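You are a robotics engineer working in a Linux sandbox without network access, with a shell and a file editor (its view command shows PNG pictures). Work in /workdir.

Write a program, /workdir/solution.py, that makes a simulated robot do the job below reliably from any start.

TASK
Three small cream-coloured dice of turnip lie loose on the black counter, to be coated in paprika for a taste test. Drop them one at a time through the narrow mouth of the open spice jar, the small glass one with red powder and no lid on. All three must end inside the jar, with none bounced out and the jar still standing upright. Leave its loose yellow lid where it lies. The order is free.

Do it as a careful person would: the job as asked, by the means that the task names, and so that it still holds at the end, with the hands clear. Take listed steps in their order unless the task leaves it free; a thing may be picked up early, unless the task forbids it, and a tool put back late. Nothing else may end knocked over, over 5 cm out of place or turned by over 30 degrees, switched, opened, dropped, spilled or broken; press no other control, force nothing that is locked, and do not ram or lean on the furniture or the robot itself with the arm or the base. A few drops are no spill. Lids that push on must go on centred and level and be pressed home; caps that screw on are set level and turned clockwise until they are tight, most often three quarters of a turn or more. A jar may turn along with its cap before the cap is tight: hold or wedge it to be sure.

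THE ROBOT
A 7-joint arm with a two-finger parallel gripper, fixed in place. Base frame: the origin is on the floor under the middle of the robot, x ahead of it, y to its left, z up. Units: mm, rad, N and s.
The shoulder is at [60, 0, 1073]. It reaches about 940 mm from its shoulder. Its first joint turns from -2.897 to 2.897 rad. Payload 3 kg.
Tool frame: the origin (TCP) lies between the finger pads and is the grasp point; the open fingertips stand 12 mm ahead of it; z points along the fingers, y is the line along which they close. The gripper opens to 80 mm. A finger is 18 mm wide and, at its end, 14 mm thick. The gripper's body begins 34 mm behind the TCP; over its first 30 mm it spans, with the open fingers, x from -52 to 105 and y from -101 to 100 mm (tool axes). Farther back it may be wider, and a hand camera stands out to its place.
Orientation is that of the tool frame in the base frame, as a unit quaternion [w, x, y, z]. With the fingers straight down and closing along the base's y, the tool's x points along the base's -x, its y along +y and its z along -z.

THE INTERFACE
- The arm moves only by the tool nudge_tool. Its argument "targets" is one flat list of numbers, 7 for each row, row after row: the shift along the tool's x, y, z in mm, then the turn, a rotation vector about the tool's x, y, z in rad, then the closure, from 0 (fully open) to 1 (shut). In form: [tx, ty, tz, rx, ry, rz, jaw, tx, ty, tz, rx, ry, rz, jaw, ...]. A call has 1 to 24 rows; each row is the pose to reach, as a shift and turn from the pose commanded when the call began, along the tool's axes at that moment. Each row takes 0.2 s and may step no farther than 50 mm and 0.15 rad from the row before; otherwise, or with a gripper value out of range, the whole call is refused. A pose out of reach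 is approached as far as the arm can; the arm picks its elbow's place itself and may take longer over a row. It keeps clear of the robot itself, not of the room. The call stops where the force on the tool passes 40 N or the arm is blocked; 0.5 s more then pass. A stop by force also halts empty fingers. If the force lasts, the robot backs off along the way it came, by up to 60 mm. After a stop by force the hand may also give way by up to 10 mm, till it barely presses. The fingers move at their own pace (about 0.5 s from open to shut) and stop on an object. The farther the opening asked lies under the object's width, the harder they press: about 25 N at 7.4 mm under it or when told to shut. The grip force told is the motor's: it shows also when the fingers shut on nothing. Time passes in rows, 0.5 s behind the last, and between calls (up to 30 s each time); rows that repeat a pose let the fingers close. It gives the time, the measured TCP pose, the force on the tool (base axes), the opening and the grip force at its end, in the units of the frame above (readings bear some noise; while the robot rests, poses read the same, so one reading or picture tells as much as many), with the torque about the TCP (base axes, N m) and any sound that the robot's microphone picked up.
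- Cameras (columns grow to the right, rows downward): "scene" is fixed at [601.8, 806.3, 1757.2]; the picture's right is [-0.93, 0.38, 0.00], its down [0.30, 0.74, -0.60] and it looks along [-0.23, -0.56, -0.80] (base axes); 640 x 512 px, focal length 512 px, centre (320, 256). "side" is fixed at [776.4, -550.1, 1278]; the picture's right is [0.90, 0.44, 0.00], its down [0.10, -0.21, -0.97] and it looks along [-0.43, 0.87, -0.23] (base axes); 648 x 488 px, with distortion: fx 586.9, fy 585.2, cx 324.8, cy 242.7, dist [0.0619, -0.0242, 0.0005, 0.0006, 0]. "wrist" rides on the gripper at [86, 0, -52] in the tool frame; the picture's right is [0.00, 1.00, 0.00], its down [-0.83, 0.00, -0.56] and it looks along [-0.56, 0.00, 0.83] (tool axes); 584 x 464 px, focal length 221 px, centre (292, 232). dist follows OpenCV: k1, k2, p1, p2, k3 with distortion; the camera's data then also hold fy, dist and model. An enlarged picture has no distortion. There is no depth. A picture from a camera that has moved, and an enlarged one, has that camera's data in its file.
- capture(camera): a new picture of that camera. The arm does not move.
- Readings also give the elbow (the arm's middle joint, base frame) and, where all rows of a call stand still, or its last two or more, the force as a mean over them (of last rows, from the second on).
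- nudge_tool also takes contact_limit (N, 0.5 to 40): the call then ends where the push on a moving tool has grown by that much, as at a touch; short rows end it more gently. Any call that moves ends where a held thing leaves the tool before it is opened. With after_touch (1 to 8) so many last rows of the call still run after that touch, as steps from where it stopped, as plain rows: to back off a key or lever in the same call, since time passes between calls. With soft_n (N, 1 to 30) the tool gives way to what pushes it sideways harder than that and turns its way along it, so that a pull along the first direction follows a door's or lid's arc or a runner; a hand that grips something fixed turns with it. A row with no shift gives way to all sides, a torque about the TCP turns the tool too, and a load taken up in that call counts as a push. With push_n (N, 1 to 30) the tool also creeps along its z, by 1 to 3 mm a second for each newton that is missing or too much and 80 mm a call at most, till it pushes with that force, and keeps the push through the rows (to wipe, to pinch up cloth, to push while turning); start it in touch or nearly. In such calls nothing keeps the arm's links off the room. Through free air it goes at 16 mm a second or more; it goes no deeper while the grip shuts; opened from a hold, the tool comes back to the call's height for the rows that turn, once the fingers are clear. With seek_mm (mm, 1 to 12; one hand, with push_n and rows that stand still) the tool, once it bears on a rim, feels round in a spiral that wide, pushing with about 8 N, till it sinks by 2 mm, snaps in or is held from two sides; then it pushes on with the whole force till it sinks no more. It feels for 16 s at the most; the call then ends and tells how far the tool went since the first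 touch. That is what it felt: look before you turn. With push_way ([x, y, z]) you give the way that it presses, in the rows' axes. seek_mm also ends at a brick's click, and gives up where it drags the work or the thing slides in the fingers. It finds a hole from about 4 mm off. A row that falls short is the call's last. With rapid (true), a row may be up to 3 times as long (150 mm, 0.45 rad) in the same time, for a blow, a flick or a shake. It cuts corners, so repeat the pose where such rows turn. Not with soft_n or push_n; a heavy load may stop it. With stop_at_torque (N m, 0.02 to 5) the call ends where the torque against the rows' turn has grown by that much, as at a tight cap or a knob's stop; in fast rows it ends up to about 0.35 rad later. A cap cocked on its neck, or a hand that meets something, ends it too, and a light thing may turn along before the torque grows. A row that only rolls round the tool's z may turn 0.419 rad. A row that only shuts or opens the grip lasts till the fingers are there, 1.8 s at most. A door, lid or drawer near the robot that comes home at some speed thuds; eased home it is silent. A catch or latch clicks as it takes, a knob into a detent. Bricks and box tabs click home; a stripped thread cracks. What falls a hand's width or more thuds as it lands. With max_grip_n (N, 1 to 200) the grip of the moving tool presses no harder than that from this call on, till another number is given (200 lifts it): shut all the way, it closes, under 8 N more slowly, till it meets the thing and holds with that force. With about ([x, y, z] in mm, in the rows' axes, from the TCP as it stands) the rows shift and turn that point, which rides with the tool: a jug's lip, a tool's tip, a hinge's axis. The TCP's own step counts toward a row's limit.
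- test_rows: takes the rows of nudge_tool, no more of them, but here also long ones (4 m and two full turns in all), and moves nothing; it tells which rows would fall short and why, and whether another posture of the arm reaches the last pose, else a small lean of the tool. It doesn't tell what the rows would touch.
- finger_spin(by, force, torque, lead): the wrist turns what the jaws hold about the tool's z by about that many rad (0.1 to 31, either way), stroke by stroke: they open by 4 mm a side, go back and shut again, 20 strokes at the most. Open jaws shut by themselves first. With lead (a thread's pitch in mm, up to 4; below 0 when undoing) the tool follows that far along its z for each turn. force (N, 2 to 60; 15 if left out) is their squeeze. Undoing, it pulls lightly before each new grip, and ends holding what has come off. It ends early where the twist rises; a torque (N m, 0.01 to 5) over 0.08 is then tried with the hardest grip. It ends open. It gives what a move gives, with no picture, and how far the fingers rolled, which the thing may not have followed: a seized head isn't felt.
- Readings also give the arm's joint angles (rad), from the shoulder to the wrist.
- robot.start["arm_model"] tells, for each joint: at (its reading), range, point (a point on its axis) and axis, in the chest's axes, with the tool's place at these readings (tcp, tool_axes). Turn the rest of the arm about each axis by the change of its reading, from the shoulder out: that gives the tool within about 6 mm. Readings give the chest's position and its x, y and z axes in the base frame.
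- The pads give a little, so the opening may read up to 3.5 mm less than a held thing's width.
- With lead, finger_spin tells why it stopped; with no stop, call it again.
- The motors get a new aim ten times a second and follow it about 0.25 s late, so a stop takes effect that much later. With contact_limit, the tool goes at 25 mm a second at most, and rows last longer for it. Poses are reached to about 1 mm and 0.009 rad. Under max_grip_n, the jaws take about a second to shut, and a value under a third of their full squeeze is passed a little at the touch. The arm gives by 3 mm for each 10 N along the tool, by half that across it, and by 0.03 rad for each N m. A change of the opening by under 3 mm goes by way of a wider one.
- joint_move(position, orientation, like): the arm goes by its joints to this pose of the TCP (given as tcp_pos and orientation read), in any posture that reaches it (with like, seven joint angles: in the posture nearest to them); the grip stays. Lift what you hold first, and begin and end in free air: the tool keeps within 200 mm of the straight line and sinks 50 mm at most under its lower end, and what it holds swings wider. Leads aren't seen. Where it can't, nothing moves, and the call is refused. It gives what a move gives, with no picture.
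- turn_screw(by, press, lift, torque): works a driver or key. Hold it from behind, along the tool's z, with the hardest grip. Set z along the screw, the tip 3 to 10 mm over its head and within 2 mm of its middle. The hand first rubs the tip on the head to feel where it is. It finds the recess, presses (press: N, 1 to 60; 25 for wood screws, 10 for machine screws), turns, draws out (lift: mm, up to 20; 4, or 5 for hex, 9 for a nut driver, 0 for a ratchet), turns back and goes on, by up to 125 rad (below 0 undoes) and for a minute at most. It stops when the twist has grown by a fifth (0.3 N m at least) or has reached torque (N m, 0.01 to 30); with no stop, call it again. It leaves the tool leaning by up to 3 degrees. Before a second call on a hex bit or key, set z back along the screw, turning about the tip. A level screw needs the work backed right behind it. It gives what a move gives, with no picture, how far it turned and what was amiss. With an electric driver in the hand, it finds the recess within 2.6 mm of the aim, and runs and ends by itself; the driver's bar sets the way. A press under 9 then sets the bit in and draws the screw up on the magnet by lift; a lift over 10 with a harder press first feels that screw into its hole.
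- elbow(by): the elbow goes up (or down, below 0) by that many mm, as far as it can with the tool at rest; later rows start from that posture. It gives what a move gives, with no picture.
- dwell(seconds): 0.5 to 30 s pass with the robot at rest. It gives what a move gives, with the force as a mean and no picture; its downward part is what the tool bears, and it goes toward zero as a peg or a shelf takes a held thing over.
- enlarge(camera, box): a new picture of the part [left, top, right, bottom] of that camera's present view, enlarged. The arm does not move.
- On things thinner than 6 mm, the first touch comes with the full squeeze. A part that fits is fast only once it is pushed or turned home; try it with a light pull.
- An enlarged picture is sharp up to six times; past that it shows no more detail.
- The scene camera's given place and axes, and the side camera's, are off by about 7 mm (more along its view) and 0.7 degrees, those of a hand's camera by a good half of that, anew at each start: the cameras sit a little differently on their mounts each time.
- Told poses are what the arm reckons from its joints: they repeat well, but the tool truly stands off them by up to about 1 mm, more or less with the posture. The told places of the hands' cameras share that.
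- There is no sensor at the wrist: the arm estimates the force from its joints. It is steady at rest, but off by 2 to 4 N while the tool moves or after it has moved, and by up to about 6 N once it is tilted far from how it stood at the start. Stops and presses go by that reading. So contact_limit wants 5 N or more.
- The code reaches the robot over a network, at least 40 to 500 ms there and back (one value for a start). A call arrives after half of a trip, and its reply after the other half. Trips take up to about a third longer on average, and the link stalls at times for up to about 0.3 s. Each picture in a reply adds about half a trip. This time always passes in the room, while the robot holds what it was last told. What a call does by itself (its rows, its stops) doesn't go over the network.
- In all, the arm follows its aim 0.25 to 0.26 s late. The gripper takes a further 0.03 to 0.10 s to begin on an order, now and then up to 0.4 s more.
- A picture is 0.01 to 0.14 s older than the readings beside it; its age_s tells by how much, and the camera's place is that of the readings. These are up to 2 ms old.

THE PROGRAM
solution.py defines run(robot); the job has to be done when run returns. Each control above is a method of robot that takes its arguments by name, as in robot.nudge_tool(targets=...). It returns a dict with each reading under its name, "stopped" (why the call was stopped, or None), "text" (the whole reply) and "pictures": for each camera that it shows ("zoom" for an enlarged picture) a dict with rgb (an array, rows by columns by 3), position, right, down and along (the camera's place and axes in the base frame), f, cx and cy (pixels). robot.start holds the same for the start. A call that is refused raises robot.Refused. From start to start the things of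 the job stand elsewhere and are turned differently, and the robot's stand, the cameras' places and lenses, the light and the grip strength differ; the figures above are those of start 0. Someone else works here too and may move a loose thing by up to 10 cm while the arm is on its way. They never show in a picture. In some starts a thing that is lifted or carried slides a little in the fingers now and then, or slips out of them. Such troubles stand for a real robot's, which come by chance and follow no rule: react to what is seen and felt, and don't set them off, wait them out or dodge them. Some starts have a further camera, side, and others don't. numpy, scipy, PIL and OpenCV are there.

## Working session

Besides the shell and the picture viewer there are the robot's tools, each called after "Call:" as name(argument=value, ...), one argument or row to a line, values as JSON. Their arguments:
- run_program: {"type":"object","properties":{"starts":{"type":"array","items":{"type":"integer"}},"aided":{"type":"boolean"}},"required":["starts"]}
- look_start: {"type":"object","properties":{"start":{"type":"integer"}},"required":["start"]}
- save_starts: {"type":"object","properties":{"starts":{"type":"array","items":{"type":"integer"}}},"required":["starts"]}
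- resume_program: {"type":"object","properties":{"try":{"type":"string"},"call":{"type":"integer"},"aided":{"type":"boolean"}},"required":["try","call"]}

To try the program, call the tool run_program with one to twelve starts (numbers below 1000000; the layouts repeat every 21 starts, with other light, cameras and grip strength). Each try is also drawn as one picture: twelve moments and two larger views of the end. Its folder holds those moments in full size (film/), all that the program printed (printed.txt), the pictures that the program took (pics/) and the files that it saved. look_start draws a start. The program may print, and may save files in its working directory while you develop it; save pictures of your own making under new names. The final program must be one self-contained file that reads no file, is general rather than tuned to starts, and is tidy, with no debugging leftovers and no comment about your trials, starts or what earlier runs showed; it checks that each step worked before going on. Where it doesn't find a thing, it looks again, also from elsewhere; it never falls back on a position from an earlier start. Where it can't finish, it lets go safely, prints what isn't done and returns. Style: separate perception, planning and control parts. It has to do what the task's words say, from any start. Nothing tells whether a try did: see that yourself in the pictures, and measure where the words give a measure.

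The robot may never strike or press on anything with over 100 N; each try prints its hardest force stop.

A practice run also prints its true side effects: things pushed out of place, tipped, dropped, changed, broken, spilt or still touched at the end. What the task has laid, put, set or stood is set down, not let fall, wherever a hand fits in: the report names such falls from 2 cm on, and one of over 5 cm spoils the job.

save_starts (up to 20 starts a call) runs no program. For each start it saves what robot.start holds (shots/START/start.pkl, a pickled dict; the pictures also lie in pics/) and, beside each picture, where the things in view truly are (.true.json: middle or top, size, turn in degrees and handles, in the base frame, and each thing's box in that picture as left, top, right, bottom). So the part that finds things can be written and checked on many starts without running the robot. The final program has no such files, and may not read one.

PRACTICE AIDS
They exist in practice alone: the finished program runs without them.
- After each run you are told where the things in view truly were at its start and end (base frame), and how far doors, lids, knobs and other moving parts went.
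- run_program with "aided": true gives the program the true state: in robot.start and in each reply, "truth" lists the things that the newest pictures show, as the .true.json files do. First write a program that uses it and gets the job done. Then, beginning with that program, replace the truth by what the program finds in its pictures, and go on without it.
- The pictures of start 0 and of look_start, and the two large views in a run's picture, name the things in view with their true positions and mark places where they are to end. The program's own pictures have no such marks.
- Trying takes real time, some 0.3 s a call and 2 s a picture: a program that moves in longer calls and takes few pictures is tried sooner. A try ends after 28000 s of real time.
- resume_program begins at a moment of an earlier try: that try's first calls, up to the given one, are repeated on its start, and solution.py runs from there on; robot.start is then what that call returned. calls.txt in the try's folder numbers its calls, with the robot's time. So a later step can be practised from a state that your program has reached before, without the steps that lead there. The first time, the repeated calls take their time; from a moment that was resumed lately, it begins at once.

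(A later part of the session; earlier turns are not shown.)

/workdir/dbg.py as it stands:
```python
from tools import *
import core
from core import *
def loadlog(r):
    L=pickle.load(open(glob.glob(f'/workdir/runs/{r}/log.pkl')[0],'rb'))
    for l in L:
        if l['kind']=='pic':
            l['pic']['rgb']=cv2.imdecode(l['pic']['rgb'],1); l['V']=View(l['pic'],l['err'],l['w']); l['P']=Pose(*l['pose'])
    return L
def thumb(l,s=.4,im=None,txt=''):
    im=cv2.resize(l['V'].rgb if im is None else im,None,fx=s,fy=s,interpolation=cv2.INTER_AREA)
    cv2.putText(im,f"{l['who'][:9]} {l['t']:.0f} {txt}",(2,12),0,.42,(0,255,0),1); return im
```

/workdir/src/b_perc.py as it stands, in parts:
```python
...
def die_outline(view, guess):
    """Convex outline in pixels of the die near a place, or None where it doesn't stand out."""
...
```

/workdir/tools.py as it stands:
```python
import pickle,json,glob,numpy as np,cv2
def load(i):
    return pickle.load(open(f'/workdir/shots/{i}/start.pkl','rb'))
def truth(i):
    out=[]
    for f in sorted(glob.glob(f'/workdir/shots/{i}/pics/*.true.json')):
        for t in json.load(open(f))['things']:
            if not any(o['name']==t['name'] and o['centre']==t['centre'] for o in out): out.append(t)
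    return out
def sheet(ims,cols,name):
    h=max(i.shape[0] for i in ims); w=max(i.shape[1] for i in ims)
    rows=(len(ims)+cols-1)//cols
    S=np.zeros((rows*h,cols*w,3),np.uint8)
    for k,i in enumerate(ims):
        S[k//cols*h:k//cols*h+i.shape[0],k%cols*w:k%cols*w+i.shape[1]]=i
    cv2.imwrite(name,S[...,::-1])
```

Call:
run_program(
  starts=[76,58,60,61,62],
)

```text
start 76: the program ran to its end; ended at 373 s after 308 calls; force stops 0; side effects: none; picture: runs/028_start76/film.png
truly, at the start (base frame, mm): turnip chunk middle [10.0, 658.0, 918.0], turned -26.0 degrees; paprika jar middle [182.0, 490.0, 960.0], turned 67.0 degrees; turnip chunk middle [151.0, 860.0, 917.0], turned -92.0 degrees; turnip chunk middle [386.0, 321.0, 918.0], turned -19.0 degrees
truly, at the end (base frame, mm): turnip chunk middle [181.0, 491.0, 922.0], turned -95.0 degrees; paprika jar middle [182.0, 490.0, 960.0], turned 67.0 degrees; turnip chunk middle [177.0, 484.0, 954.0], turned 172.0 degrees; turnip chunk middle [188.0, 489.0, 936.0], turned -1.0 degrees; lid middle [410.0, 481.0, 919.0], turned -45.0 degrees
truly, parts that move: top utensil unit drawer slides from 0 (shut) to 475 (open) mm: 0 at the start, 0 to 0 on the way, 0 at the end; front right knob turns from 0 (shut) to 240 (open) degrees: 0 at the start, 0 to 0 on the way, 0 at the end; second utensil unit drawer slides from 0 (shut) to 475 (open) mm: 0 at the start, 0 to 0 on the way, 0 at the end; oven temperature dial turns from 0 (shut) to 260 (open) degrees: 0 at the start, 0 to 0 on the way, 0 at the end; back right knob turns from 0 (shut) to 240 (open) degrees: 0 at the start, 0 to 0 on the way, 0 at the end; warming knob turns from 0 (shut) to 240 (open) degrees: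 0 at the start, 0 to 0 on the way, 0 at the end
  ready t 6.0 [1.134, -0.148, -0.051, 1.696, -0.007, 1.604, 0.005]
  cal [-1.7 -3.5 -0.2] [ 0.36 -0.19  0.11] 909.63
  survey t 29.6 jar [185. 505.] [[386.0, 321.0], [10.0, 657.0], [152.0, 863.0]]
  carve 4 ([384.3, 321.4], 26.0)
  carve 5 ([384.3, 321.4], 25.9)
  marks 120
  grip w 18.8 F 6.3 roll -32 lean 0 tip 8.2 t 70.2
  shift [ 0.  -0.4 -0. ] match 0.9 w 18.8
  shift [ 0. -0.  0.] match 0.96 w 18.8
  tip 4 risk 0.67 0.13 depth 5.9
  settle [-1.   -0.29 -0.55] t 83.0
  settle [ 0.21  0.31 -0.68] t 84.0
  shift [-2.02  1.1  -2.98] match 0.71 w 18.8
setback: the die has shifted in the fingers
  survey t 105.6 jar [181. 490.] [[10.0, 656.0], [245.0, 632.0], [153.0, 863.0]]
  carve 4 ([10.9, 656.0], 24.3)
  marks 99
  grip w 17.2 F 6.8 roll 93 lean 0 tip 4.1 t 141.6
  shift [0.05 0.5  0.08] match 0.66 w 17.2
  shift [-0.06 -0.   -0.08] match 0.87 w 17.2
  tip 0 risk 0.0 0.0 depth 1.6
  settle [0.3  0.27 0.24] t 155.2
  settle [-0.36  0.02  0.55] t 157.7
  shift [0.05 0.1  0.08] match 0.85 w 17.2
1 of 3 dice are in the jar
  survey t 170.9 jar [182. 489.] [[245.0, 632.0], [153.0, 863.0]]
  carve 4 ([244.7, 629.9], 25.9)
  carve 5 ([244.7, 629.9], 25.9)
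  marks 120
  grip w 18.8 F 5.7 roll -31 lean 0 tip 8.0 t 210.3
  shift [-0.11 -0.9  -0.17] match 0.95 w 18.8
  shift [ 0. -0.  0.] match 0.96 w 18.8
  tip 8 risk 0.95 0.0 depth 5.8
  settle [ 0.19  0.17 -0.37] t 217.5
  settle [-0.16  0.25 -0.37] t 218.5
  shift [ 0. -0.  0.] match 0.96 w 18.8
2 of 3 dice are in the jar
  survey t 231.5 jar [181. 490.] [[152.0, 863.0]]
  carve 2 ([151.3, 862.0], 24.7)
  carve 3 ([151.4, 861.8], 24.4)
  marks 112
setback: stopped in row 2: the force on the tool changed by as much as was asked; the commanded pose now lies on the row's line, as far along as the tool got
  survey t 279.5 jar [181. 490.] []
  survey t 299.8 jar [181. 490.] [[152.0, 864.0]]
  carve 2 ([151.2, 861.9], 24.7)
  carve 3 ([151.2, 861.8], 24.6)
  marks 112
  grip w 18.2 F 5.6 roll 125 lean 49 tip 4.1 t 341.4
  shift [0.16 0.4  0.26] match 1.0 w 18.2
  shift [ 0. -0.  0.] match 0.99 w 18.2
  tip 0 risk 0.0 0.0 depth 2.0
  settle [-0.48  0.06  0.57] t 354.2
  settle [ 0.19 -0.04 -0.25] t 355.2
  shift [ 0. -0.  0.] match 0.97 w 18.2
3 of 3 dice are in the jar
  survey t 369.8 jar [182. 489.] []
done: all three dice are in the jar

start 58: the program ran to its end; ended at 250 s after 189 calls; force stops 0; side effects: none; picture: runs/028_start58/film.png
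truly, at the start (base frame, mm): turnip chunk middle [381.0, 520.0, 918.0], turned 137.0 degrees; paprika jar middle [234.0, 467.0, 960.0], turned -55.0 degrees; turnip chunk middle [299.0, 500.0, 917.0], turned 120.0 degrees; turnip chunk middle [311.0, 405.0, 918.0], turned 22.0 degrees; lid middle [410.0, 410.0, 919.0], turned -45.0 degrees
truly, at the end (base frame, mm): turnip chunk middle [227.0, 467.0, 941.0], turned 134.0 degrees; paprika jar middle [234.0, 467.0, 960.0], turned -55.0 degrees; turnip chunk middle [245.0, 464.0, 923.0], turned 62.0 degrees; turnip chunk middle [229.0, 470.0, 927.0], turned 164.0 degrees
truly, parts that move: top utensil unit drawer slides from 0 (shut) to 475 (open) mm: 0 at the start, 0 to 0 on the way, 0 at the end; front right knob turns from 0 (shut) to 240 (open) degrees: 0 at the start, 0 to 0 on the way, 0 at the end; back right knob turns from 0 (shut) to 240 (open) degrees: 0 at the start, 0 to 0 on the way, 0 at the end; second utensil unit drawer slides from 0 (shut) to 475 (open) mm: 0 at the start, 0 to 0 on the way, 0 at the end
  ready t 4.6 [1.108, -0.15, 0.073, 1.696, 0.007, 1.604, -0.012]
  cal [ 3.3  3.5 -4. ] [-0.22 -0.13  0.15] 910.87
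  survey t 30.3 jar [235. 465.] [[299.0, 500.0], [380.0, 520.0], [309.0, 405.0]]
  carve 4 ([299.4, 499.1], 24.3)
  carve 5 ([299.4, 499.1], 24.3)
  marks 116
  grip w 15.2 F 7.6 roll 89 lean -20 tip 4.1 t 75.8
  shift [-0.07  0.4  -0.08] match 1.0 w 15.2
  shift [ 0.  -0.1 -0. ] match 0.97 w 15.2
  tip 0 risk 0.0 0.0 depth 1.6
  settle [ 0.14 -0.06 -0.45] t 84.8
  settle [ 0.08 -0.02  0.33] t 85.9
  shift [ 0. -0.  0.] match 0.93 w 15.2
1 of 3 dice are in the jar
  survey t 101.4 jar [234. 467.] [[309.0, 405.0], [380.0, 520.0]]
  carve 4 ([308.2, 404.3], 26.9)
  carve 5 ([308.2, 404.3], 26.9)
  marks 120
  grip w 19.8 F 6.9 roll 61 lean 0 tip 8.1 t 137.5
  shift [-0.19  0.3  -0.23] match 1.0 w 19.8
  shift [ 0. -0.  0.] match 1.0 w 19.8
  tip 8 risk 1.66 0.69 depth 5.9
  settle [-0.26  0.17  0.41] t 151.8
  settle [ 0.06 -0.21  0.54] t 152.8
  shift [ 0. -0.  0.] match 1.0 w 19.8
2 of 3 dice are in the jar
  survey t 168.0 jar [234. 467.] [[379.0, 520.0]]
  carve 4 ([380.4, 520.8], 24.9)
  carve 5 ([380.4, 520.8], 24.9)
  marks 120
  grip w 16.7 F 6.3 roll -67 lean 0 tip 8.5 t 216.3
  shift [0.13 0.3  0.15] match 0.91 w 16.7
  shift [ 0. -0.  0.] match 0.96 w 16.7
  tip 0 risk 0.0 0.0 depth 6.1
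  settle [ 0.45 -0.17 -0.52] t 229.8
  settle [ 0.44  0.15 -0.21] t 231.8
  shift [ 0. -0.  0.] match 0.9 w 16.7
3 of 3 dice are in the jar
  survey t 247.1 jar [234. 467.] []
done: all three dice are in the jar

start 60: the program ran to its end; ended at 410 s after 285 calls; force stops 0; side effects: none; picture: runs/028_start60/film.png
truly, at the start (base frame, mm): turnip chunk middle [487.0, 542.0, 918.0], turned -50.0 degrees; paprika jar middle [526.0, 274.0, 960.0], turned 29.0 degrees; turnip chunk middle [613.0, 495.0, 917.0], turned -59.0 degrees; turnip chunk middle [511.0, 96.0, 918.0], turned -154.0 degrees; lid middle [580.0, 50.0, 919.0], turned -90.0 degrees
truly, at the end (base frame, mm): turnip chunk middle [524.0, 279.0, 935.0], turned -119.0 degrees; paprika jar middle [526.0, 274.0, 960.0], turned 29.0 degrees; turnip chunk middle [532.0, 269.0, 944.0], turned -81.0 degrees; turnip chunk middle [521.0, 277.0, 922.0], turned -167.0 degrees; lid middle [580.0, 50.0, 919.0], turned -90.0 degrees; lamb piece middle [755.0, -99.0, 932.0], turned -120.0 degrees; lamb piece middle [776.0, -124.0, 952.0], turned -88.0 degrees
truly, parts that move: front right knob turns from 0 (shut) to 240 (open) degrees: 0 at the start, 0 to 0 on the way, 0 at the end; top utensil unit drawer slides from 0 (shut) to 475 (open) mm: 0 at the start, 0 to 0 on the way, 0 at the end; back right knob turns from 0 (shut) to 240 (open) degrees: 0 at the start, 0 to 0 on the way, 0 at the end; warming knob turns from 0 (shut) to 240 (open) degrees: 0 at the start, 0 to 0 on the way, 0 at the end; oven temperature dial turns from 0 (shut) to 260 (open) degrees: 0 at the start, 0 to 0 on the way, 0 at the end; second utensil unit drawer slides from 0 (shut)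 to 475 (open) mm: 0 at the start, 0 to 0 on the way, 0 at the end
  ready t 4.9 [0.492, -0.152, 0.01, 1.702, -0.002, 1.6, -0.003]
  cal [2.2 2.9 1. ] [-0.14  0.25  0.1 ] 911.18
  survey t 33.9 jar [525. 270.] [[513.0, 95.0], [486.0, 541.0], [612.0, 495.0]]
  carve 4 ([513.1, 96.5], 26.4)
  carve 5 ([513.1, 96.5], 26.4)
  marks 120
  grip w 18.9 F 5.5 roll 45 lean 0 tip 7.7 t 81.9
  shift [-0.12 -0.   -0.16] match 1.0 w 18.9
  shift [-0.19 -0.2  -0.23] match 0.94 w 18.9
  tip -8 risk 1.01 0.25 depth 5.6
  settle [-0.15  0.25 -0.02] t 97.9
  settle [-0.28  0.13  0.46] t 99.0
  shift [-0.06 -0.   -0.08] match 0.94 w 18.9
1 of 3 dice are in the jar
  survey t 114.0 jar [525. 274.] [[486.0, 541.0], [612.0, 494.0]]
  carve 4 ([486.6, 542.0], 24.6)
  jar seems moved
  carve 5 ([486.6, 542.0], 24.6)
  marks 120
  grip w 17.0 F 5.7 roll -63 lean 0 tip 4.0 t 159.0
  shift [-0.06 -0.3  -0.08] match 0.87 w 17.0
  shift [ 1.08 -0.29  1.44] match 0.88 w 17.0
setback: the die has shifted in the fingers
  survey t 190.0 jar [526. 274.] [[524.0, 424.0], [612.0, 495.0]]
  carve 4 ([524.8, 423.9], 24.6)
  carve 5 ([524.8, 423.9], 24.6)
  marks 120
  grip w 17.0 F 4.4 roll 113 lean 0 tip 6.0 t 229.1
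  shift [-0.18  0.8  -0.24] match 0.82 w 17.0
  shift [-0.18  0.3  -0.24] match 0.79 w 17.0
  tip 0 risk 0.0 0.0 depth 3.6
  settle [0.22 0.09 0.47] t 238.1
  settle [ 0.   -0.14 -0.01] t 239.2
  shift [0.35 0.1  0.49] match 0.65 w 17.0
2 of 3 dice are in the jar
  survey t 256.2 jar [526. 274.] [[612.0, 494.0]]
  carve 4 ([612.1, 496.5], 24.2)
  carve 5 ([612.1, 496.5], 24.2)
  marks 120
  grip w 15.2 F 5.3 roll 113 lean 0 tip 4.1 t 300.4
  shift [-0.24 -0.   -0.32] match 0.97 w 15.2
  shift [-1.64 -0.21 -2.15] match 0.92 w 15.2
setback: the die has shifted in the fingers
  survey t 332.0 jar [526. 274.] [[645.0, 362.0]]
  carve 4 ([645.5, 363.8], 24.3)
  carve 5 ([645.5, 363.8], 24.3)
  marks 120
  grip w 15.2 F 4.7 roll 109 lean 0 tip 4.3 t 374.7
  shift [-0.24  0.9  -0.32] match 0.96 w 15.2
  shift [-0.54 -0.1  -0.72] match 0.92 w 15.2
  tip 0 risk 0.0 0.0 depth 1.2
  settle [0.25 0.57 0.09] t 389.4
  settle [-0.08 -0.45 -0.45] t 390.5
  shift [0.12 0.   0.16] match 0.91 w 15.2
3 of 3 dice are in the jar
  survey t 407.2 jar [525. 274.] []
done: all three dice are in the jar

start 61: the program ran to its end; ended at 277 s after 185 calls; force stops 0; side effects: none; picture: runs/028_start61/film.png
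truly, at the start (base frame, mm): turnip chunk middle [149.0, 672.0, 918.0], turned 14.0 degrees; paprika jar middle [162.0, 547.0, 960.0], turned 127.0 degrees; turnip chunk middle [51.0, 635.0, 917.0], turned 29.0 degrees; turnip chunk middle [247.0, 441.0, 918.0], turned -55.0 degrees; lid middle [410.0, 481.0, 919.0], turned -45.0 degrees
truly, at the end (base frame, mm): turnip chunk middle [156.0, 550.0, 947.0], turned 19.0 degrees; paprika jar middle [162.0, 547.0, 960.0], turned 127.0 degrees; turnip chunk middle [161.0, 542.0, 935.0], turned 27.0 degrees; turnip chunk middle [161.0, 542.0, 922.0], turned -60.0 degrees
truly, parts that move: top utensil unit drawer slides from 0 (shut) to 475 (open) mm: 0 at the start, 0 to 0 on the way, 0 at the end; front right knob turns from 0 (shut) to 240 (open) degrees: 0 at the start, 0 to 0 on the way, 0 at the end; second utensil unit drawer slides from 0 (shut) to 475 (open) mm: 0 at the start, 0 to 0 on the way, 0 at the end; back right knob turns from 0 (shut) to 240 (open) degrees: 0 at the start, 0 to 0 on the way, 0 at the end; oven temperature dial turns from 0 (shut) to 260 (open) degrees: 0 at the start, 0 to 0 on the way, 0 at the end; third utensil unit drawer slides from 0 (shut) to 475 (open) mm: 0 at the start, 0 to 0 on the way, 0 at the end
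  ready t 5.2 [1.213, -0.152, -0.01, 1.702, 0.0, 1.597, 0.002]
  cal [0.3 3.8 6.3] [ 0.08 -0.29 -0.34] 910.76
  survey t 34.9 jar [160. 545.] [[248.0, 443.0], [51.0, 634.0], [150.0, 670.0]]
  carve 4 ([245.9, 443.3], 26.4)
  carve 5 ([245.9, 443.3], 26.3)
  marks 104
  grip w 19.0 F 7.6 roll 89 lean 0 tip 8.1 t 79.0
  shift [-0.06  0.1  -0.08] match 0.96 w 19.0
  shift [ 0. -0.  0.] match 0.86 w 19.0
  tip -8 risk 1.12 0.1 depth 6.0
  settle [-0.08  0.18 -0.11] t 89.7
  settle [-0.21  0.45 -0.46] t 91.8
  shift [ 0. -0.  0.] match 0.81 w 19.0
1 of 3 dice are in the jar
  survey t 109.7 jar [163. 547.] [[51.0, 634.0], [149.0, 670.0]]
  carve 4 ([50.2, 634.1], 24.3)
  carve 5 ([50.2, 634.2], 24.3)
  marks 120
  grip w 15.1 F 7.9 roll -31 lean 0 tip 3.8 t 154.5
  shift [-0.48 -0.49 -0.65] match 0.92 w 15.1
  shift [ 0. -0.  0.] match 0.9 w 15.1
  tip 0 risk 0.0 0.0 depth 1.6
  settle [0.21 0.15 0.18] t 168.2
  settle [-0.05 -0.16  0.17] t 175.6
  shift [ 0. -0.  0.] match 0.9 w 15.1
2 of 3 dice are in the jar
  survey t 193.4 jar [163. 547.] [[149.0, 670.0]]
  carve 4 ([150.1, 672.0], 24.0)
  carve 5 ([150.1, 672.0], 24.0)
  marks 120
  grip w 17.2 F 8.2 roll -35 lean 0 tip 4.2 t 245.1
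  shift [-0.  -0.3 -0. ] match 0.91 w 17.2
  shift [0.  0.1 0. ] match 0.92 w 17.2
  tip 0 risk 0.0 0.0 depth 2.1
  settle [-0.04  0.23 -0.39] t 254.9
  settle [-0.2  -0.28 -0.34] t 256.1
  shift [ 0. -0.  0.] match 0.92 w 17.2
3 of 3 dice are in the jar
  survey t 273.5 jar [163. 547.] []
done: all three dice are in the jar

start 62: the program ran to its end; ended at 548 s after 331 calls; force stops 0; side effects: none; picture: runs/028_start62/film.png
truly, at the start (base frame, mm): turnip chunk middle [523.0, 618.0, 918.0], turned -147.0 degrees; paprika jar middle [600.0, 345.0, 960.0], turned 150.0 degrees; turnip chunk middle [591.0, 522.0, 917.0], turned -63.0 degrees; turnip chunk middle [540.0, 296.0, 918.0], turned 168.0 degrees; lid middle [630.0, 100.0, 919.0], turned -90.0 degrees
truly, at the end (base frame, mm): turnip chunk middle [595.0, 340.0, 934.0], turned -164.0 degrees; paprika jar middle [600.0, 345.0, 960.0], turned 150.0 degrees; turnip chunk middle [597.0, 350.0, 948.0], turned -56.0 degrees; turnip chunk middle [601.0, 339.0, 922.0], turned -131.0 degrees; lid middle [630.0, 100.0, 919.0], turned -90.0 degrees
truly, parts that move: top utensil unit drawer slides from 0 (shut) to 475 (open) mm: 0 at the start, 0 to 0 on the way, 0 at the end; front right knob turns from 0 (shut) to 240 (open) degrees: 0 at the start, 0 to 0 on the way, 0 at the end; back right knob turns from 0 (shut) to 240 (open) degrees: 0 at the start, 0 to 0 on the way, 0 at the end; oven temperature dial turns from 0 (shut) to 260 (open) degrees: 0 at the start, 0 to 0 on the way, 0 at the end; second utensil unit drawer slides from 0 (shut) to 475 (open) mm: 0 at the start, 0 to 0 on the way, 0 at the end; warming knob turns from 0 (shut) to 240 (open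) degrees: 0 at the start, 0 to 0 on the way, 0 at the end
0.016, 1.599, -0.016]
  cal [1.8 3.2 2.4] [-0.11  0.07  0.32] 910.44
  survey t 34.0 jar [600. 345.] [[541.0, 294.0], [589.0, 522.0], [522.0, 617.0]]
  carve 4 ([542.2, 295.2], 26.6)
  marks 84
  grip w 18.9 F 3.8 roll -15 lean -20 tip 8.4 t 80.4
  shift [-0.14  0.8  -0.15] match 0.98 w 18.9
  shift [-0.67 -0.01 -0.74] match 0.8 w 18.9
setback: the die has shifted in the fingers
  survey t 118.7 jar [599. 345.] [[543.0, 209.0], [522.0, 617.0], [589.0, 522.0]]
  carve 4 ([543.9, 210.1], 26.6)
  jar seems moved
  carve 5 ([543.9, 210.1], 26.5)
  marks 119
  grip w 18.9 F 7.9 roll -15 lean 0 tip 7.7 t 168.3
  shift [0.06 1.1  0.07] match 0.94 w 18.9
  shift [-0.06 -0.   -0.08] match 0.94 w 18.9
  tip -8 risk 1.19 0.29 depth 5.2
  settle [-0.08 -0.08  0.27] t 183.7
  settle [-0.44  0.12 -0.13] t 185.0
  shift [0.06 0.   0.08] match 0.96 w 18.9
1 of 3 dice are in the jar
  survey t 203.5 jar [600. 345.] [[589.0, 522.0], [522.0, 617.0]]
  carve 4 ([590.0, 523.6], 24.6)
  carve 5 ([590.0, 523.6], 24.6)
  marks 120
  grip w 15.2 F 7.8 roll 105 lean 0 tip 4.3 t 251.0
  shift [-0.06 -0.2  -0.08] match 0.98 w 15.2
  shift [-0.55 -0.01 -0.72] match 0.93 w 15.2
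setback: the die has shifted in the fingers
  survey t 286.8 jar [599. 345.] [[521.0, 617.0], [600.0, 198.0]]
  carve 4 ([521.9, 617.7], 24.2)
  carve 5 ([521.9, 617.7], 24.2)
  marks 120
  grip w 17.0 F 7.6 roll 13 lean 0 tip 4.2 t 342.4
  shift [-0.06  0.1  -0.08] match 0.93 w 17.0
  shift [-0.   0.1 -0. ] match 1.0 w 17.0
  tip 0 risk 0.0 0.0 depth 1.8
  settle [ 0.1  -0.52  0.06] t 360.6
  settle [ 0.4  -0.19 -0.13] t 367.3
  shift [ 0. -0.  0.] match 1.0 w 17.0
2 of 3 dice are in the jar
  survey t 385.8 jar [599. 345.] [[601.0, 198.0]]
  carve 4 ([601.0, 199.0], 24.2)
  carve 5 ([601.0, 199.0], 24.2)
  marks 117
  grip w 15.2 F 8.4 roll 109 lean 0 tip 4.0 t 426.4
  shift [-0.3  -0.2  -0.39] match 0.95 w 15.2
  shift [-0.97 -0.01 -1.27] match 0.77 w 15.2
setback: the die has shifted in the fingers
  survey t 462.2 jar [600. 345.] [[541.0, 480.0]]
  carve 4 ([542.1, 481.8], 24.3)
  carve 5 ([542.1, 481.8], 24.3)
  marks 120
  grip w 15.4 F 5.8 roll 109 lean 0 tip 3.9 t 511.3
  shift [-0.24 -0.5  -0.32] match 0.95 w 15.4
  shift [0.06 0.2  0.08] match 0.94 w 15.4
  tip 0 risk 0.0 0.0 depth 1.5
  settle [-0.18  0.13 -0.42] t 522.0
  settle [-0.    0.27 -0.65] t 523.3
  shift [ 0.12 -0.2   0.16] match 0.91 w 15.4
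3 of 3 dice are in the jar
  survey t 544.8 jar [599. 345.] []
done: all three dice are in the jar
```

```bash
cd /workdir; cat > /tmp/o.py <<'E'
import sys; sys.path.insert(0,'/workdir')
from dbg import *
ims=[]
for r,t0,t1 in (('022_start55',110,168),('028_start76',232,270)):
    L=loadlog(r)
    for l in L:
        if l['kind']=='pic' and t0<l['t']<t1 and l['zoom'] and l['who'] in('study_die','pick','check_load'):
            im=l['V'].rgb.copy(); o=die_outline(l['V'],l['args'][0])
            if o is not None: cv2.polylines(im,[o.astype(np.int32)],True,(255,0,255),1)
            ims.append(thumb(l,.55,im,r[-2:]))
print(len(ims)); sheet(ims,5,'pics/a.png')
E
python3 /tmp/o.py
```

```text
14
```

View /workdir/pics/a.png

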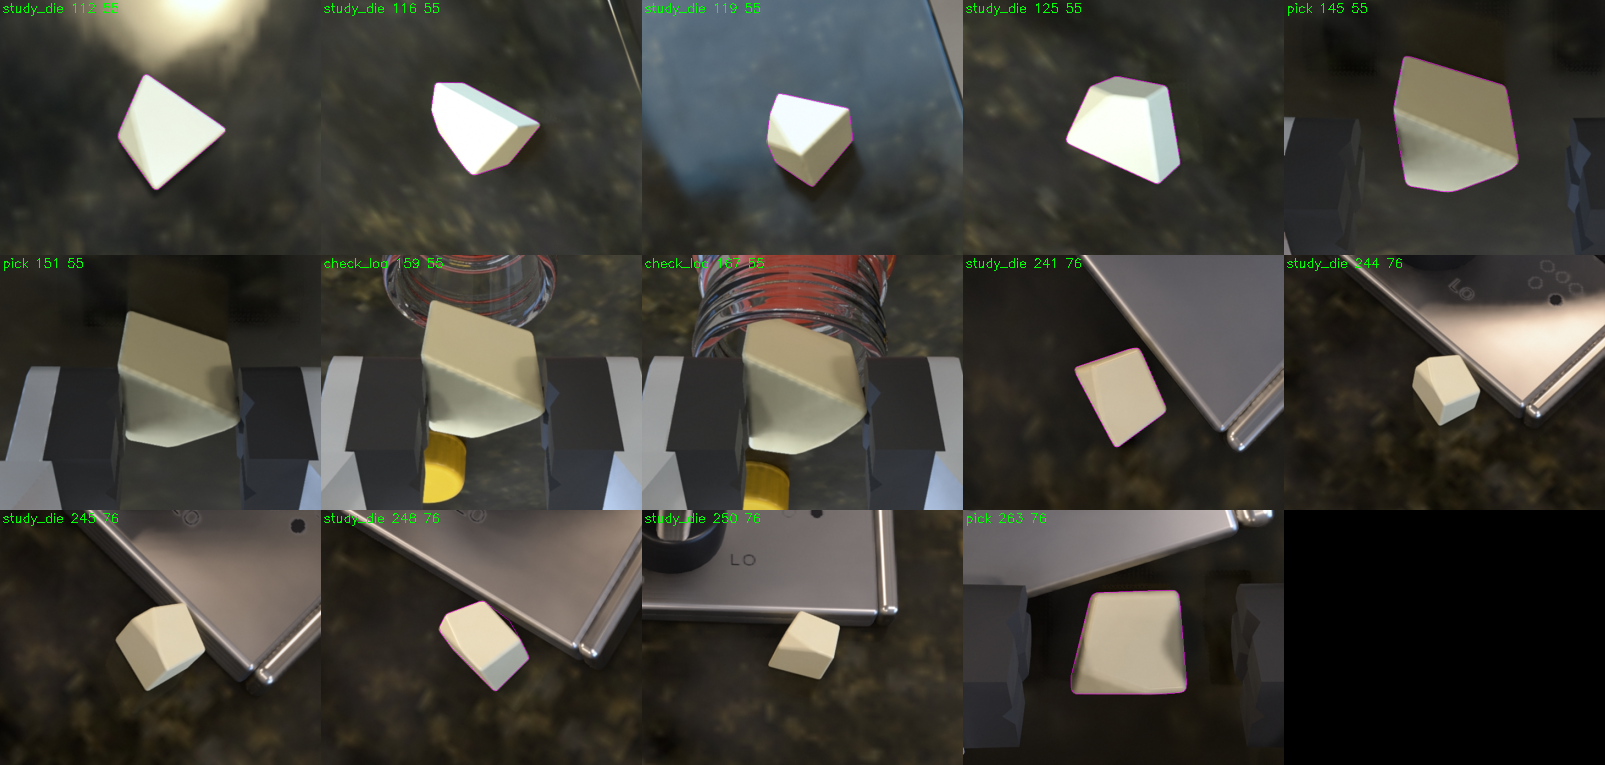

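```bash
cd /workdir && cat build.sh && wc -l src/* && cat src/a_head.py src/b_perc.py
```

```text
#!/bin/bash
cd /workdir; cat src/a_head.py src/b_perc.py src/c_perc2.py src/d_plan.py src/e_ctrl.py > core.py
cp core.py solution.py; [ "$1" = final ] || cat src/z_debug.py >> solution.py
python3 -c "import solution"
  132 src/a_head.py
  316 src/b_perc.py
  152 src/c_perc2.py
  341 src/d_plan.py
  477 src/e_ctrl.py
   44 src/z_debug.py
 1462 total
"""Drop three turnip dice, one at a time, into the open paprika jar.

Perception  calibrates the wrist camera on the counter's speckles, finds jar and dice,
            carves each die's shape from its outlines and watches it in the fingers.
Planning    chooses viewpoints and grasps that are in reach and clear of other things.
Control     moves the arm and runs the job, checking each step before the next.

Units are mm, rad and N; places are in the base frame unless said otherwise.
"""
import contextlib
import itertools
from dataclasses import dataclass, field, replace
from functools import cached_property

import cv2
import numpy as np
from scipy.optimize import least_squares
from scipy.spatial import ConvexHull, HalfspaceIntersection, QhullError
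from scipy.spatial.transform import Rotation

# The things of the job. Heights are over the counter.
DICE = 3
COUNTER_Z = 910.0
DIE_MIDDLE = 8.0
DIE_TALLEST = 21.0
JAR_HEIGHT = 100.0
JAR_RADIUS = 21.5
JAR_SHOULDER = 80.0
NECK_RADIUS = 17.5
NECK_MIDDLE = 85.0
MOUTH_RADIUS = 13.5

# The robot. Places on the hand are in the tool frame.
SHOULDER = np.array([60.0, 0.0, 1073.0])
MAST = np.array([-170.0, 170.0, 0.0])  # the post on the robot's stand
UPPER_ARM, FOREARM = 326.6, 392.8
WRIST_BACK, WRIST_OFFSET = 207.0, 88.0
ROLL_RANGE = (-1.8, 3.35)
FULL_OPENING = 80.0
FINGERTIP = 12.0
PAD_HALF_WIDTH = 9.0
PAD_HEEL = -6.0
FINGER_THICKNESS = 14.0
CAMERA_PLACE = np.array([86.4, 0.0, -52.4])
CAMERA_AXES = np.array([[0.0, 1.0, 0.0], [-0.8262, 0.0, -0.5634], [-0.5634, 0.0, 0.8262]]).T
FINGER_ROW = 0.25  # below this slope from its axis, the wrist camera sees the fingers

UP = np.array([0.0, 0.0, 1.0])


# ======================================================================================
# Geometry
# ======================================================================================

def heading(angle):
    return np.array([np.cos(angle), np.sin(angle), 0.0])


def bearing(point):
    """Direction of a point as seen from the shoulder."""
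    return float(np.arctan2(point[1] - SHOULDER[1], point[0] - SHOULDER[0]))


def flat_distance(a, b):
    return np.linalg.norm(np.asarray(a)[..., :2] - np.asarray(b)[..., :2], axis=-1)


def at_height(point, z):
    return np.array([point[0], point[1], z], float)


def plane_grid(centre, half, step):
    """Level square of points round a centre; columns run along x, rows along y."""
    ticks = np.arange(-half, half + step / 2, step)
    x, y = np.meshgrid(ticks, ticks)
    return np.stack([x, y, np.zeros_like(x)], -1) + centre


def enclosing_circle(points):
    """Centre and radius of the smallest circle round points seen from above."""
    origin = points[0, :2]
    centre, radius = cv2.minEnclosingCircle(((points[:, :2] - origin) * 100).astype(np.float32))
    return origin + np.array(centre) / 100, radius / 100


@dataclass(frozen=True)
class Pose:
    """Tool pose: fingers down, turned by yaw, then leant so that they point along lean."""
    place: np.ndarray
    yaw: float
    lean: np.ndarray = field(default_factory=lambda: np.zeros(3))

    @cached_property
    def axes(self):
        turn = Rotation.from_rotvec(np.cross(self.lean, UP)) * Rotation.from_rotvec(self.yaw * UP)
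        return turn.as_matrix() * [-1.0, 1.0, -1.0]

    @staticmethod
    def from_axes(place, axes, yaw_near):
        level = axes[:, 2] * [1.0, 1.0, 0.0]
        sine = np.linalg.norm(level)
        lean = level * np.arctan2(sine, -axes[2, 2]) / max(sine, 1e-9)
        ahead = -Rotation.from_rotvec(np.cross(UP, lean)).apply(axes[:, 0])
        turn = np.arctan2(ahead[1], ahead[0]) - yaw_near
        return Pose(np.array(place, float), yaw_near + (turn + np.pi) % (2 * np.pi) - np.pi, lean)

    def to_base(self, points):
        return self.place + points @ self.axes.T

    def to_tool(self, points):
        return (points - self.place) @ self.axes

    def at(self, place):
        return replace(self, place=np.array(place, float))

    def raised_to(self, z):
        return self.at(at_height(self.place, z))

    def swung(self, angle):
        """The same pose turned about the vertical, so that what it holds stays level."""
        return Pose(self.place, self.yaw + angle, Rotation.from_rotvec(angle * UP).apply(self.lean))

    def tipped(self, angle):
        """The same pose leant about the closing line; a positive angle raises the camera."""
        return replace(self, lean=self.lean - angle * heading(self.yaw))

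    def toward(self, other, share):
        return Pose(self.place + share * (other.place - self.place),
                    self.yaw + share * (other.yaw - self.yaw),
                    self.lean + share * (other.lean - self.lean))


# ======================================================================================
# Perception
# ======================================================================================

class View:
    """A picture with its camera.

    For the wrist camera, mount_error (shift, turn) corrects its told pose and opening is the fingers'.
    """

    def __init__(self, picture, mount_error=np.zeros(6), opening=None):
        self.rgb = np.ascontiguousarray(picture["rgb"])
        self.focal = float(picture["f"])
        self.centre = np.array([picture["cx"], picture["cy"]], float) - 0.5
        self.opening = opening
        self.told_place = np.array(picture["position"], float)
        told = np.stack([picture["right"], picture["down"], picture["along"]], 1)
        self.told_axes = Rotation.from_matrix(told).as_matrix()
        self.correct(mount_error)

    def correct(self, mount_error):
        self.place = self.told_place + self.told_axes @ mount_error[:3]
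        self.axes = self.told_axes @ Rotation.from_rotvec(mount_error[3:]).as_matrix()

    @property
    def tool(self):
        """The tool's pose by the wrist camera's told pose; it agrees best with what the camera measures."""
        axes = self.told_axes @ CAMERA_AXES.T
        return Pose.from_axes(self.told_place - axes @ CAMERA_PLACE, axes, 0.0)

    def depth(self, points):
        return (points - self.place) @ self.axes[:, 2]

    def project(self, points):
        local = (points - self.place) @ self.axes
        return self.focal * local[..., :2] / np.maximum(local[..., 2:], 1e-3) + self.centre

    def rays(self, pixels):
        slopes = (pixels - self.centre) / self.focal
        return np.concatenate([slopes, np.ones_like(slopes[..., :1])], -1) @ self.axes.T

    def on_level(self, pixels, z):
        rays = self.rays(pixels)
        return self.place + rays * (z - self.place[2]) / np.minimum(rays[..., 2:], -1e-6)

    def shows(self, pixels):
        """Whether pixels lie in the picture and off the fingers."""
        height, width = self.rgb.shape[:2]
        u, v = pixels[..., 0], pixels[..., 1]
        inside = (u > 1) & (u < width - 2) & (v > 1) & (v < height - 2)
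        if self.opening is None:
            return inside
        slopes = (pixels - self.centre) / self.focal
        between_fingers = (abs(slopes[..., 0]) < 0.3) & (slopes[..., 1] < 0.8) & (self.opening > 70)
        return inside & ((slopes[..., 1] < FINGER_ROW) | between_fingers)

    def sample(self, image, points):
        """Values of an image of this view at a 2D array of points, and which of them show."""
        pixels = self.project(points)
        maps = np.clip(pixels, -10, 5000).astype(np.float32)
        return cv2.remap(image, maps[..., 0], maps[..., 1], cv2.INTER_LINEAR), self.shows(pixels)


def blur(image, sigma):
    return cv2.GaussianBlur(image.astype(np.float32), (0, 0), sigma)


def disc(radius):
    return cv2.getStructuringElement(cv2.MORPH_ELLIPSE, (2 * radius + 1, 2 * radius + 1))


# ---- Calibration of the wrist camera -------------------------------------------------

def speckle_matches(views, centre):
    """Pixels that show the same counter speckles, for each pair of views."""
    half, search = 16, 12
    grid = plane_grid(centre, 260, 1.0)
    speckles, usable = [], []
    for view in views:
        flat, shown = view.sample(view.rgb.astype(np.float32), grid)
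        yellow = flat[..., 0] + flat[..., 1] - flat[..., 2]
        speckles.append(blur(yellow, 1.2) - blur(yellow, 5))
        steep = (view.place[2] - centre[2]) / np.linalg.norm(grid - view.place, axis=-1) > 0.55
        good = shown & steep & (blur(flat.max(-1), 1.5) < 130)
        usable.append(cv2.erode(good.astype(np.uint8), np.ones((2 * half + 9,) * 2), borderValue=0))
    wide = half + search
    spots = list(itertools.product(range(wide, len(grid) - wide, 24), repeat=2))
    matches = []
    for i, j in itertools.combinations(range(len(views)), 2):
        pairs = []
        for y, x in spots:
            if not (usable[i][y, x] and usable[j][y, x]):
                continue
            fit = cv2.matchTemplate(speckles[j][y - wide:y + wide + 1, x - wide:x + wide + 1],
                                    speckles[i][y - half:y + half + 1, x - half:x + half + 1],
                                    cv2.TM_CCOEFF_NORMED)
            _, best, _, (u, v) = cv2.minMaxLoc(fit)
            if best > 0.6 and 0 < u < 2 * search and 0 < v < 2 * search:
                shift = [u + peak_offset(fit[v, u - 1:u + 2]) - search,
                         v + peak_offset(fit[v - 1:v + 2, u]) - search, 0.0]
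                pairs.append((grid[y, x], grid[y, x] + shift))
        if len(pairs) > 3:
            pairs = np.array(pairs)
            matches.append((views[i], views[i].project(pairs[:, 0]),
                            views[j], views[j].project(pairs[:, 1])))
    return matches


def peak_offset(three):
    return 0.5 * (three[0] - three[2]) / min(three[0] - 2 * three[1] + three[2], -1e-6)


def calibrate(views, centre):
    """The wrist camera's mount error and the counter's height, or None if the views disagree."""
    def residuals(x):
        for view in views:
            view.correct(x[:6])
        z = COUNTER_Z + x[6]
        gaps = [(a.on_level(pa, z) - b.on_level(pb, z))[:, :2].ravel() for a, pa, b, pb in matches]
        return np.concatenate(gaps + [x / [10, 10, 10, 0.02, 0.02, 0.02, 1.0]])

    x = np.zeros(7)
    for _ in range(2):
        matches = speckle_matches(views, at_height(centre, COUNTER_Z))
        if sum(len(match[1]) for match in matches) < 150:
            return None
        x = least_squares(residuals, x, loss="soft_l1", f_scale=0.3,
                          x_scale=[1, 1, 1, 0.005, 0.005, 0.005, 1]).x
    if np.median(abs(residuals(x))) > 0.5:
        return None
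    return x[:6], COUNTER_Z + x[6]


# ---- The jar -------------------------------------------------------------------------

def paprika(rgb):
    """How much each pixel looks like the powder, from 0 to 1."""
    red, green, blue = np.moveaxis(blur(rgb, 0.6), -1, 0)
    purity = (red - np.maximum(green, blue)) / (red + 25)
    return np.clip((purity - 0.28) / 0.16, 0, 1)


def jar_evidence(view, grid):
    """For each point of a grid on the counter: does a slim red column stand there, and is it seen?"""
    red = paprika(view.rgb)
    red_or_label = np.maximum(red, np.clip((blur(view.rgb, 0.6).min(-1) - 70) / 40, 0, 1))
    sight = (grid - view.place) * [1, 1, 0]
    sight /= np.linalg.norm(sight, axis=-1, keepdims=True) + 1e-6
    across = np.cross(sight, UP)

    def mean(image, spots):
        return np.mean([view.sample(image, grid + a * across + s * sight + z * UP)[0]
                        for a, s, z in spots], 0)

    top = mean(red, [(0, -12, 70), (-11, -10, 68), (11, -10, 68), (0, 0, 68)])
    body = mean(red_or_label, [(a, -15, z) for a in (-10, 10) for z in (12, 28, 44)])
    beside = mean(np.maximum(red, 0.5 * red_or_label),
                  [(a, 0, z) for a in (-31, 31) for z in (25, 45, 65)] + [(0, 30, 85), (0, -36, 0)])
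    shown = view.shows(view.project(grid + 70 * UP)) & view.shows(view.project(grid + 10 * UP))
    return top * (0.4 + 0.6 * body) - beside, shown


def find_jar(views, counter_z):
    """Rough place of the jar's foot, or None."""
    grid = plane_grid(at_height(SHOULDER, counter_z), 900, 5.0)
    evidence, shown = map(np.array, zip(*[jar_evidence(view, grid) for view in views]))
    score = (evidence * shown).sum(0) / (shown.sum(0) + 0.5)
    reach = flat_distance(grid, SHOULDER)
    score = blur(np.where((reach > 280) & (reach < 880), score, 0), 0.8)
    best = np.unravel_index(score.argmax(), score.shape)
    return grid[best] if score[best] > 0.3 else None


def jar_seems_moved(view, jar):
    """Whether a view shows the jar elsewhere, or shows its place empty."""
    grid = plane_grid(jar, 120, 4.0)
    evidence, shown = jar_evidence(view, grid)
    distance = flat_distance(grid, jar)
    elsewhere = np.where(shown & (distance > 20), evidence, 0).max()
    if not shown[distance < 20].all():
        return elsewhere > 0.3 and not shown[distance < 20].any()
    return evidence[distance < 12].max() < max(0.1, elsewhere - 0.1)


def jar_axis(view, guess):
    """Foot of the jar from a view down its neck: the centre of its rings. None if it isn't there."""
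    grid = plane_grid(guess + NECK_MIDDLE * UP, 40, 0.2)
    flat, _ = view.sample(view.rgb, grid)
    slope = np.stack(np.gradient(blur(flat[..., 0], 1.5))[::-1], -1)
    strength = np.linalg.norm(slope, axis=-1)
    edges = strength > 2.0
    points, strength, normals = grid[edges][:, :2], strength[edges], slope[edges] / strength[edges, None]
    votes = (points + np.r_[-20:-12.0, 13:21.0][:, None, None] * normals).reshape(-1, 2) - guess[:2]
    tally, ticks, _ = np.histogram2d(*votes.T, bins=np.arange(-25.5, 26))
    centre = guess[:2] + 0.5 + ticks[list(np.unravel_index(blur(tally, 1.0).argmax(), tally.shape))]
    along = normals[:, ::-1] * [1, -1]
    for tolerance in (3.0, 2.0, 1.5, 1.0, 1.0, 1.0, 1.0):
        radius = np.linalg.norm(points - centre, axis=1)
        miss = ((points - centre) * along).sum(1)
        weight = (radius > 10) * (radius < 22) * np.minimum(strength, 8) / (1 + (miss / tolerance) ** 2) ** 2
        centre = centre + np.linalg.lstsq(along.T * weight @ along, along.T * weight @ miss, rcond=None)[0]
    sectors, _ = np.histogram(np.arctan2(*(points - centre).T), 12, (-np.pi, np.pi), weights=weight)
    red = paprika(flat)[flat_distance(grid, centre) < JAR_RADIUS].mean()
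    return at_height(centre, guess[2]) if np.sort(sectors)[2] > 200 and red > 0.02 else None


def outline_in_mouth(view, jar):
    """Outline in pixels of a die that hides the powder in a view down the neck, or None."""
    grid = plane_grid(jar + JAR_HEIGHT * UP, 22, 0.2)
    flat, _ = view.sample(view.rgb, grid)
    radius = flat_distance(grid, jar)
    core = radius < 5
    if paprika(flat)[core].mean() > 0.5:
        return None
    red, green, _ = np.moveaxis(blur(flat, 1.0), -1, 0)
    cream = (green > 0.55 * np.median(green[core])) & (green > 0.7 * red) & (radius < 19)
    mask = cv2.morphologyEx(cream.astype(np.uint8), cv2.MORPH_OPEN, disc(14)) | core
    _, labels = cv2.connectedComponents(mask)
    return silhouette(view, grid[labels == labels[core][0]])


# ---- The dice ------------------------------------------------------------------------

def pale_patches(light):
    """Masks of small pale patches; the later ones are cut apart from pale neighbours."""
    raised = cv2.morphologyEx(light, cv2.MORPH_TOPHAT, disc(16))
    peak = cv2.dilate(raised, disc(3))
    for share, neck in ((0.45, 0), (0.6, 1), (0.6, 3), (0.8, 1)):
        mask = (raised > np.maximum(40, share * peak)).astype(np.uint8)
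        mask = cv2.morphologyEx(mask, cv2.MORPH_OPEN, disc(neck))
        count, labels, stats, middles = cv2.connectedComponentsWithStats(mask, connectivity=4)
        for k in range(1, count):
            if 12 <= stats[k, cv2.CC_STAT_AREA] <= 1500:
                yield middles[k], (labels == k).astype(np.uint8)


def pale_spots(view, counter_z):
    """Places of die-sized, cream spots with a mostly dark surround."""
    rgb = blur(view.rgb, 0.6)
    light = rgb[..., :2].mean(-1)
    places = []
    for middle, spot in pale_patches(light):
        place = view.on_level(middle, counter_z + DIE_MIDDLE)
        known = any(flat_distance(place, other) < 12 for other in places)
        if known or not view.shows(middle) or not 250 < flat_distance(place, SHOULDER) < 1000:
            continue
        rays = view.rays(np.argwhere(spot)[:, ::-1].astype(float))
        ball = rays / np.linalg.norm(rays, axis=1, keepdims=True) * np.linalg.norm(place - view.place)
        narrow, wide = 4 * np.sqrt(np.linalg.eigvalsh(np.cov(ball.T))[1:])
        ring = (cv2.dilate(spot, disc(4)) > cv2.dilate(spot, disc(2)))
        red, green, blue = rgb[spot > 0].mean(0)
        sized = narrow > 11 and 15 < wide < 33
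        cream = 0.75 < green / red < 1.2 and 0.45 < blue / red < 1.2
        if sized and cream and np.percentile(light[ring], 58) < 0.55 * light[spot > 0].mean():
            places.append(place)
    return places


def find_dice(views, counter_z):
    """Places where several views agree on a pale spot, the surest first; glare doesn't stay put."""
    groups = []
    for view in views:
        for place in pale_spots(view, counter_z):
            near = [group for group in groups if flat_distance(np.mean(group, 0), place) < 11]
            if near:
                near[0].append(place)
            else:
                groups.append([place])
    groups.sort(key=len, reverse=True)
    return [np.mean(group, 0) for group in groups if len(group) > 1]


def sharp_edges(rgb):
    """Strength of crisp edges; speckles and glare are soft in an enlarged picture."""
    def steepness(sigma):
        rows, columns = np.gradient(blur(rgb, sigma), axis=(0, 1))
        return np.sqrt((rows ** 2 + columns ** 2).mean(-1))

    return steepness(1.3) - steepness(3.5)


def die_outline(view, guess):
    """Convex outline in pixels of the die near a place, or None where it doesn't stand out."""
    scale = view.focal / view.depth(guess)
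    edges = sharp_edges(view.rgb)
    noise = np.percentile(edges, 90)
    light = blur(view.rgb[..., 0], 1.3)
    for threshold in (max(2.0, 2.5 * noise), max(3.5, 3.5 * noise), max(6.0, 5.0 * noise)):
        mask = cv2.morphologyEx((edges > threshold).astype(np.uint8), cv2.MORPH_CLOSE, disc(2))
        for contour in cv2.findContours(mask, cv2.RETR_LIST, cv2.CHAIN_APPROX_NONE)[0][::-1]:
            hull = cv2.convexHull(contour)
            if not 180 < cv2.contourArea(hull) / scale ** 2 < 800:
                continue
            if cv2.pointPolygonTest(hull, tuple(map(float, view.project(guess))), True) < -3 * scale:
                continue
            outline = snap_outline(hull, mask, light)
            if outline is not None:
                return outline
    return None


def snap_outline(hull, edge_mask, light):
    """Shrink a hull onto the middle of its edge; None unless it is a closed edge round a pale thing."""
    filled = cv2.fillConvexPoly(np.zeros_like(edge_mask), hull, 1)
    core = cv2.erode(filled, disc(2))
    border = core > cv2.erode(core, disc(1))
    outside = cv2.dilate(filled, disc(6)) > cv2.dilate(filled, disc(2))
    touches_frame = filled[[0, -1]].any() or filled[:, [0, -1]].any()
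    if touches_frame or cv2.dilate(edge_mask, disc(1))[border].mean() < 0.88:
        return None
    if np.median(light[core > 0]) < 1.25 * np.percentile(light[outside], 25):
        return None
    contour = max(cv2.findContours(core, cv2.RETR_EXTERNAL, cv2.CHAIN_APPROX_NONE)[0], key=len)
    return cv2.approxPolyDP(cv2.convexHull(contour), 1.0, True)[:, 0].astype(float)
```

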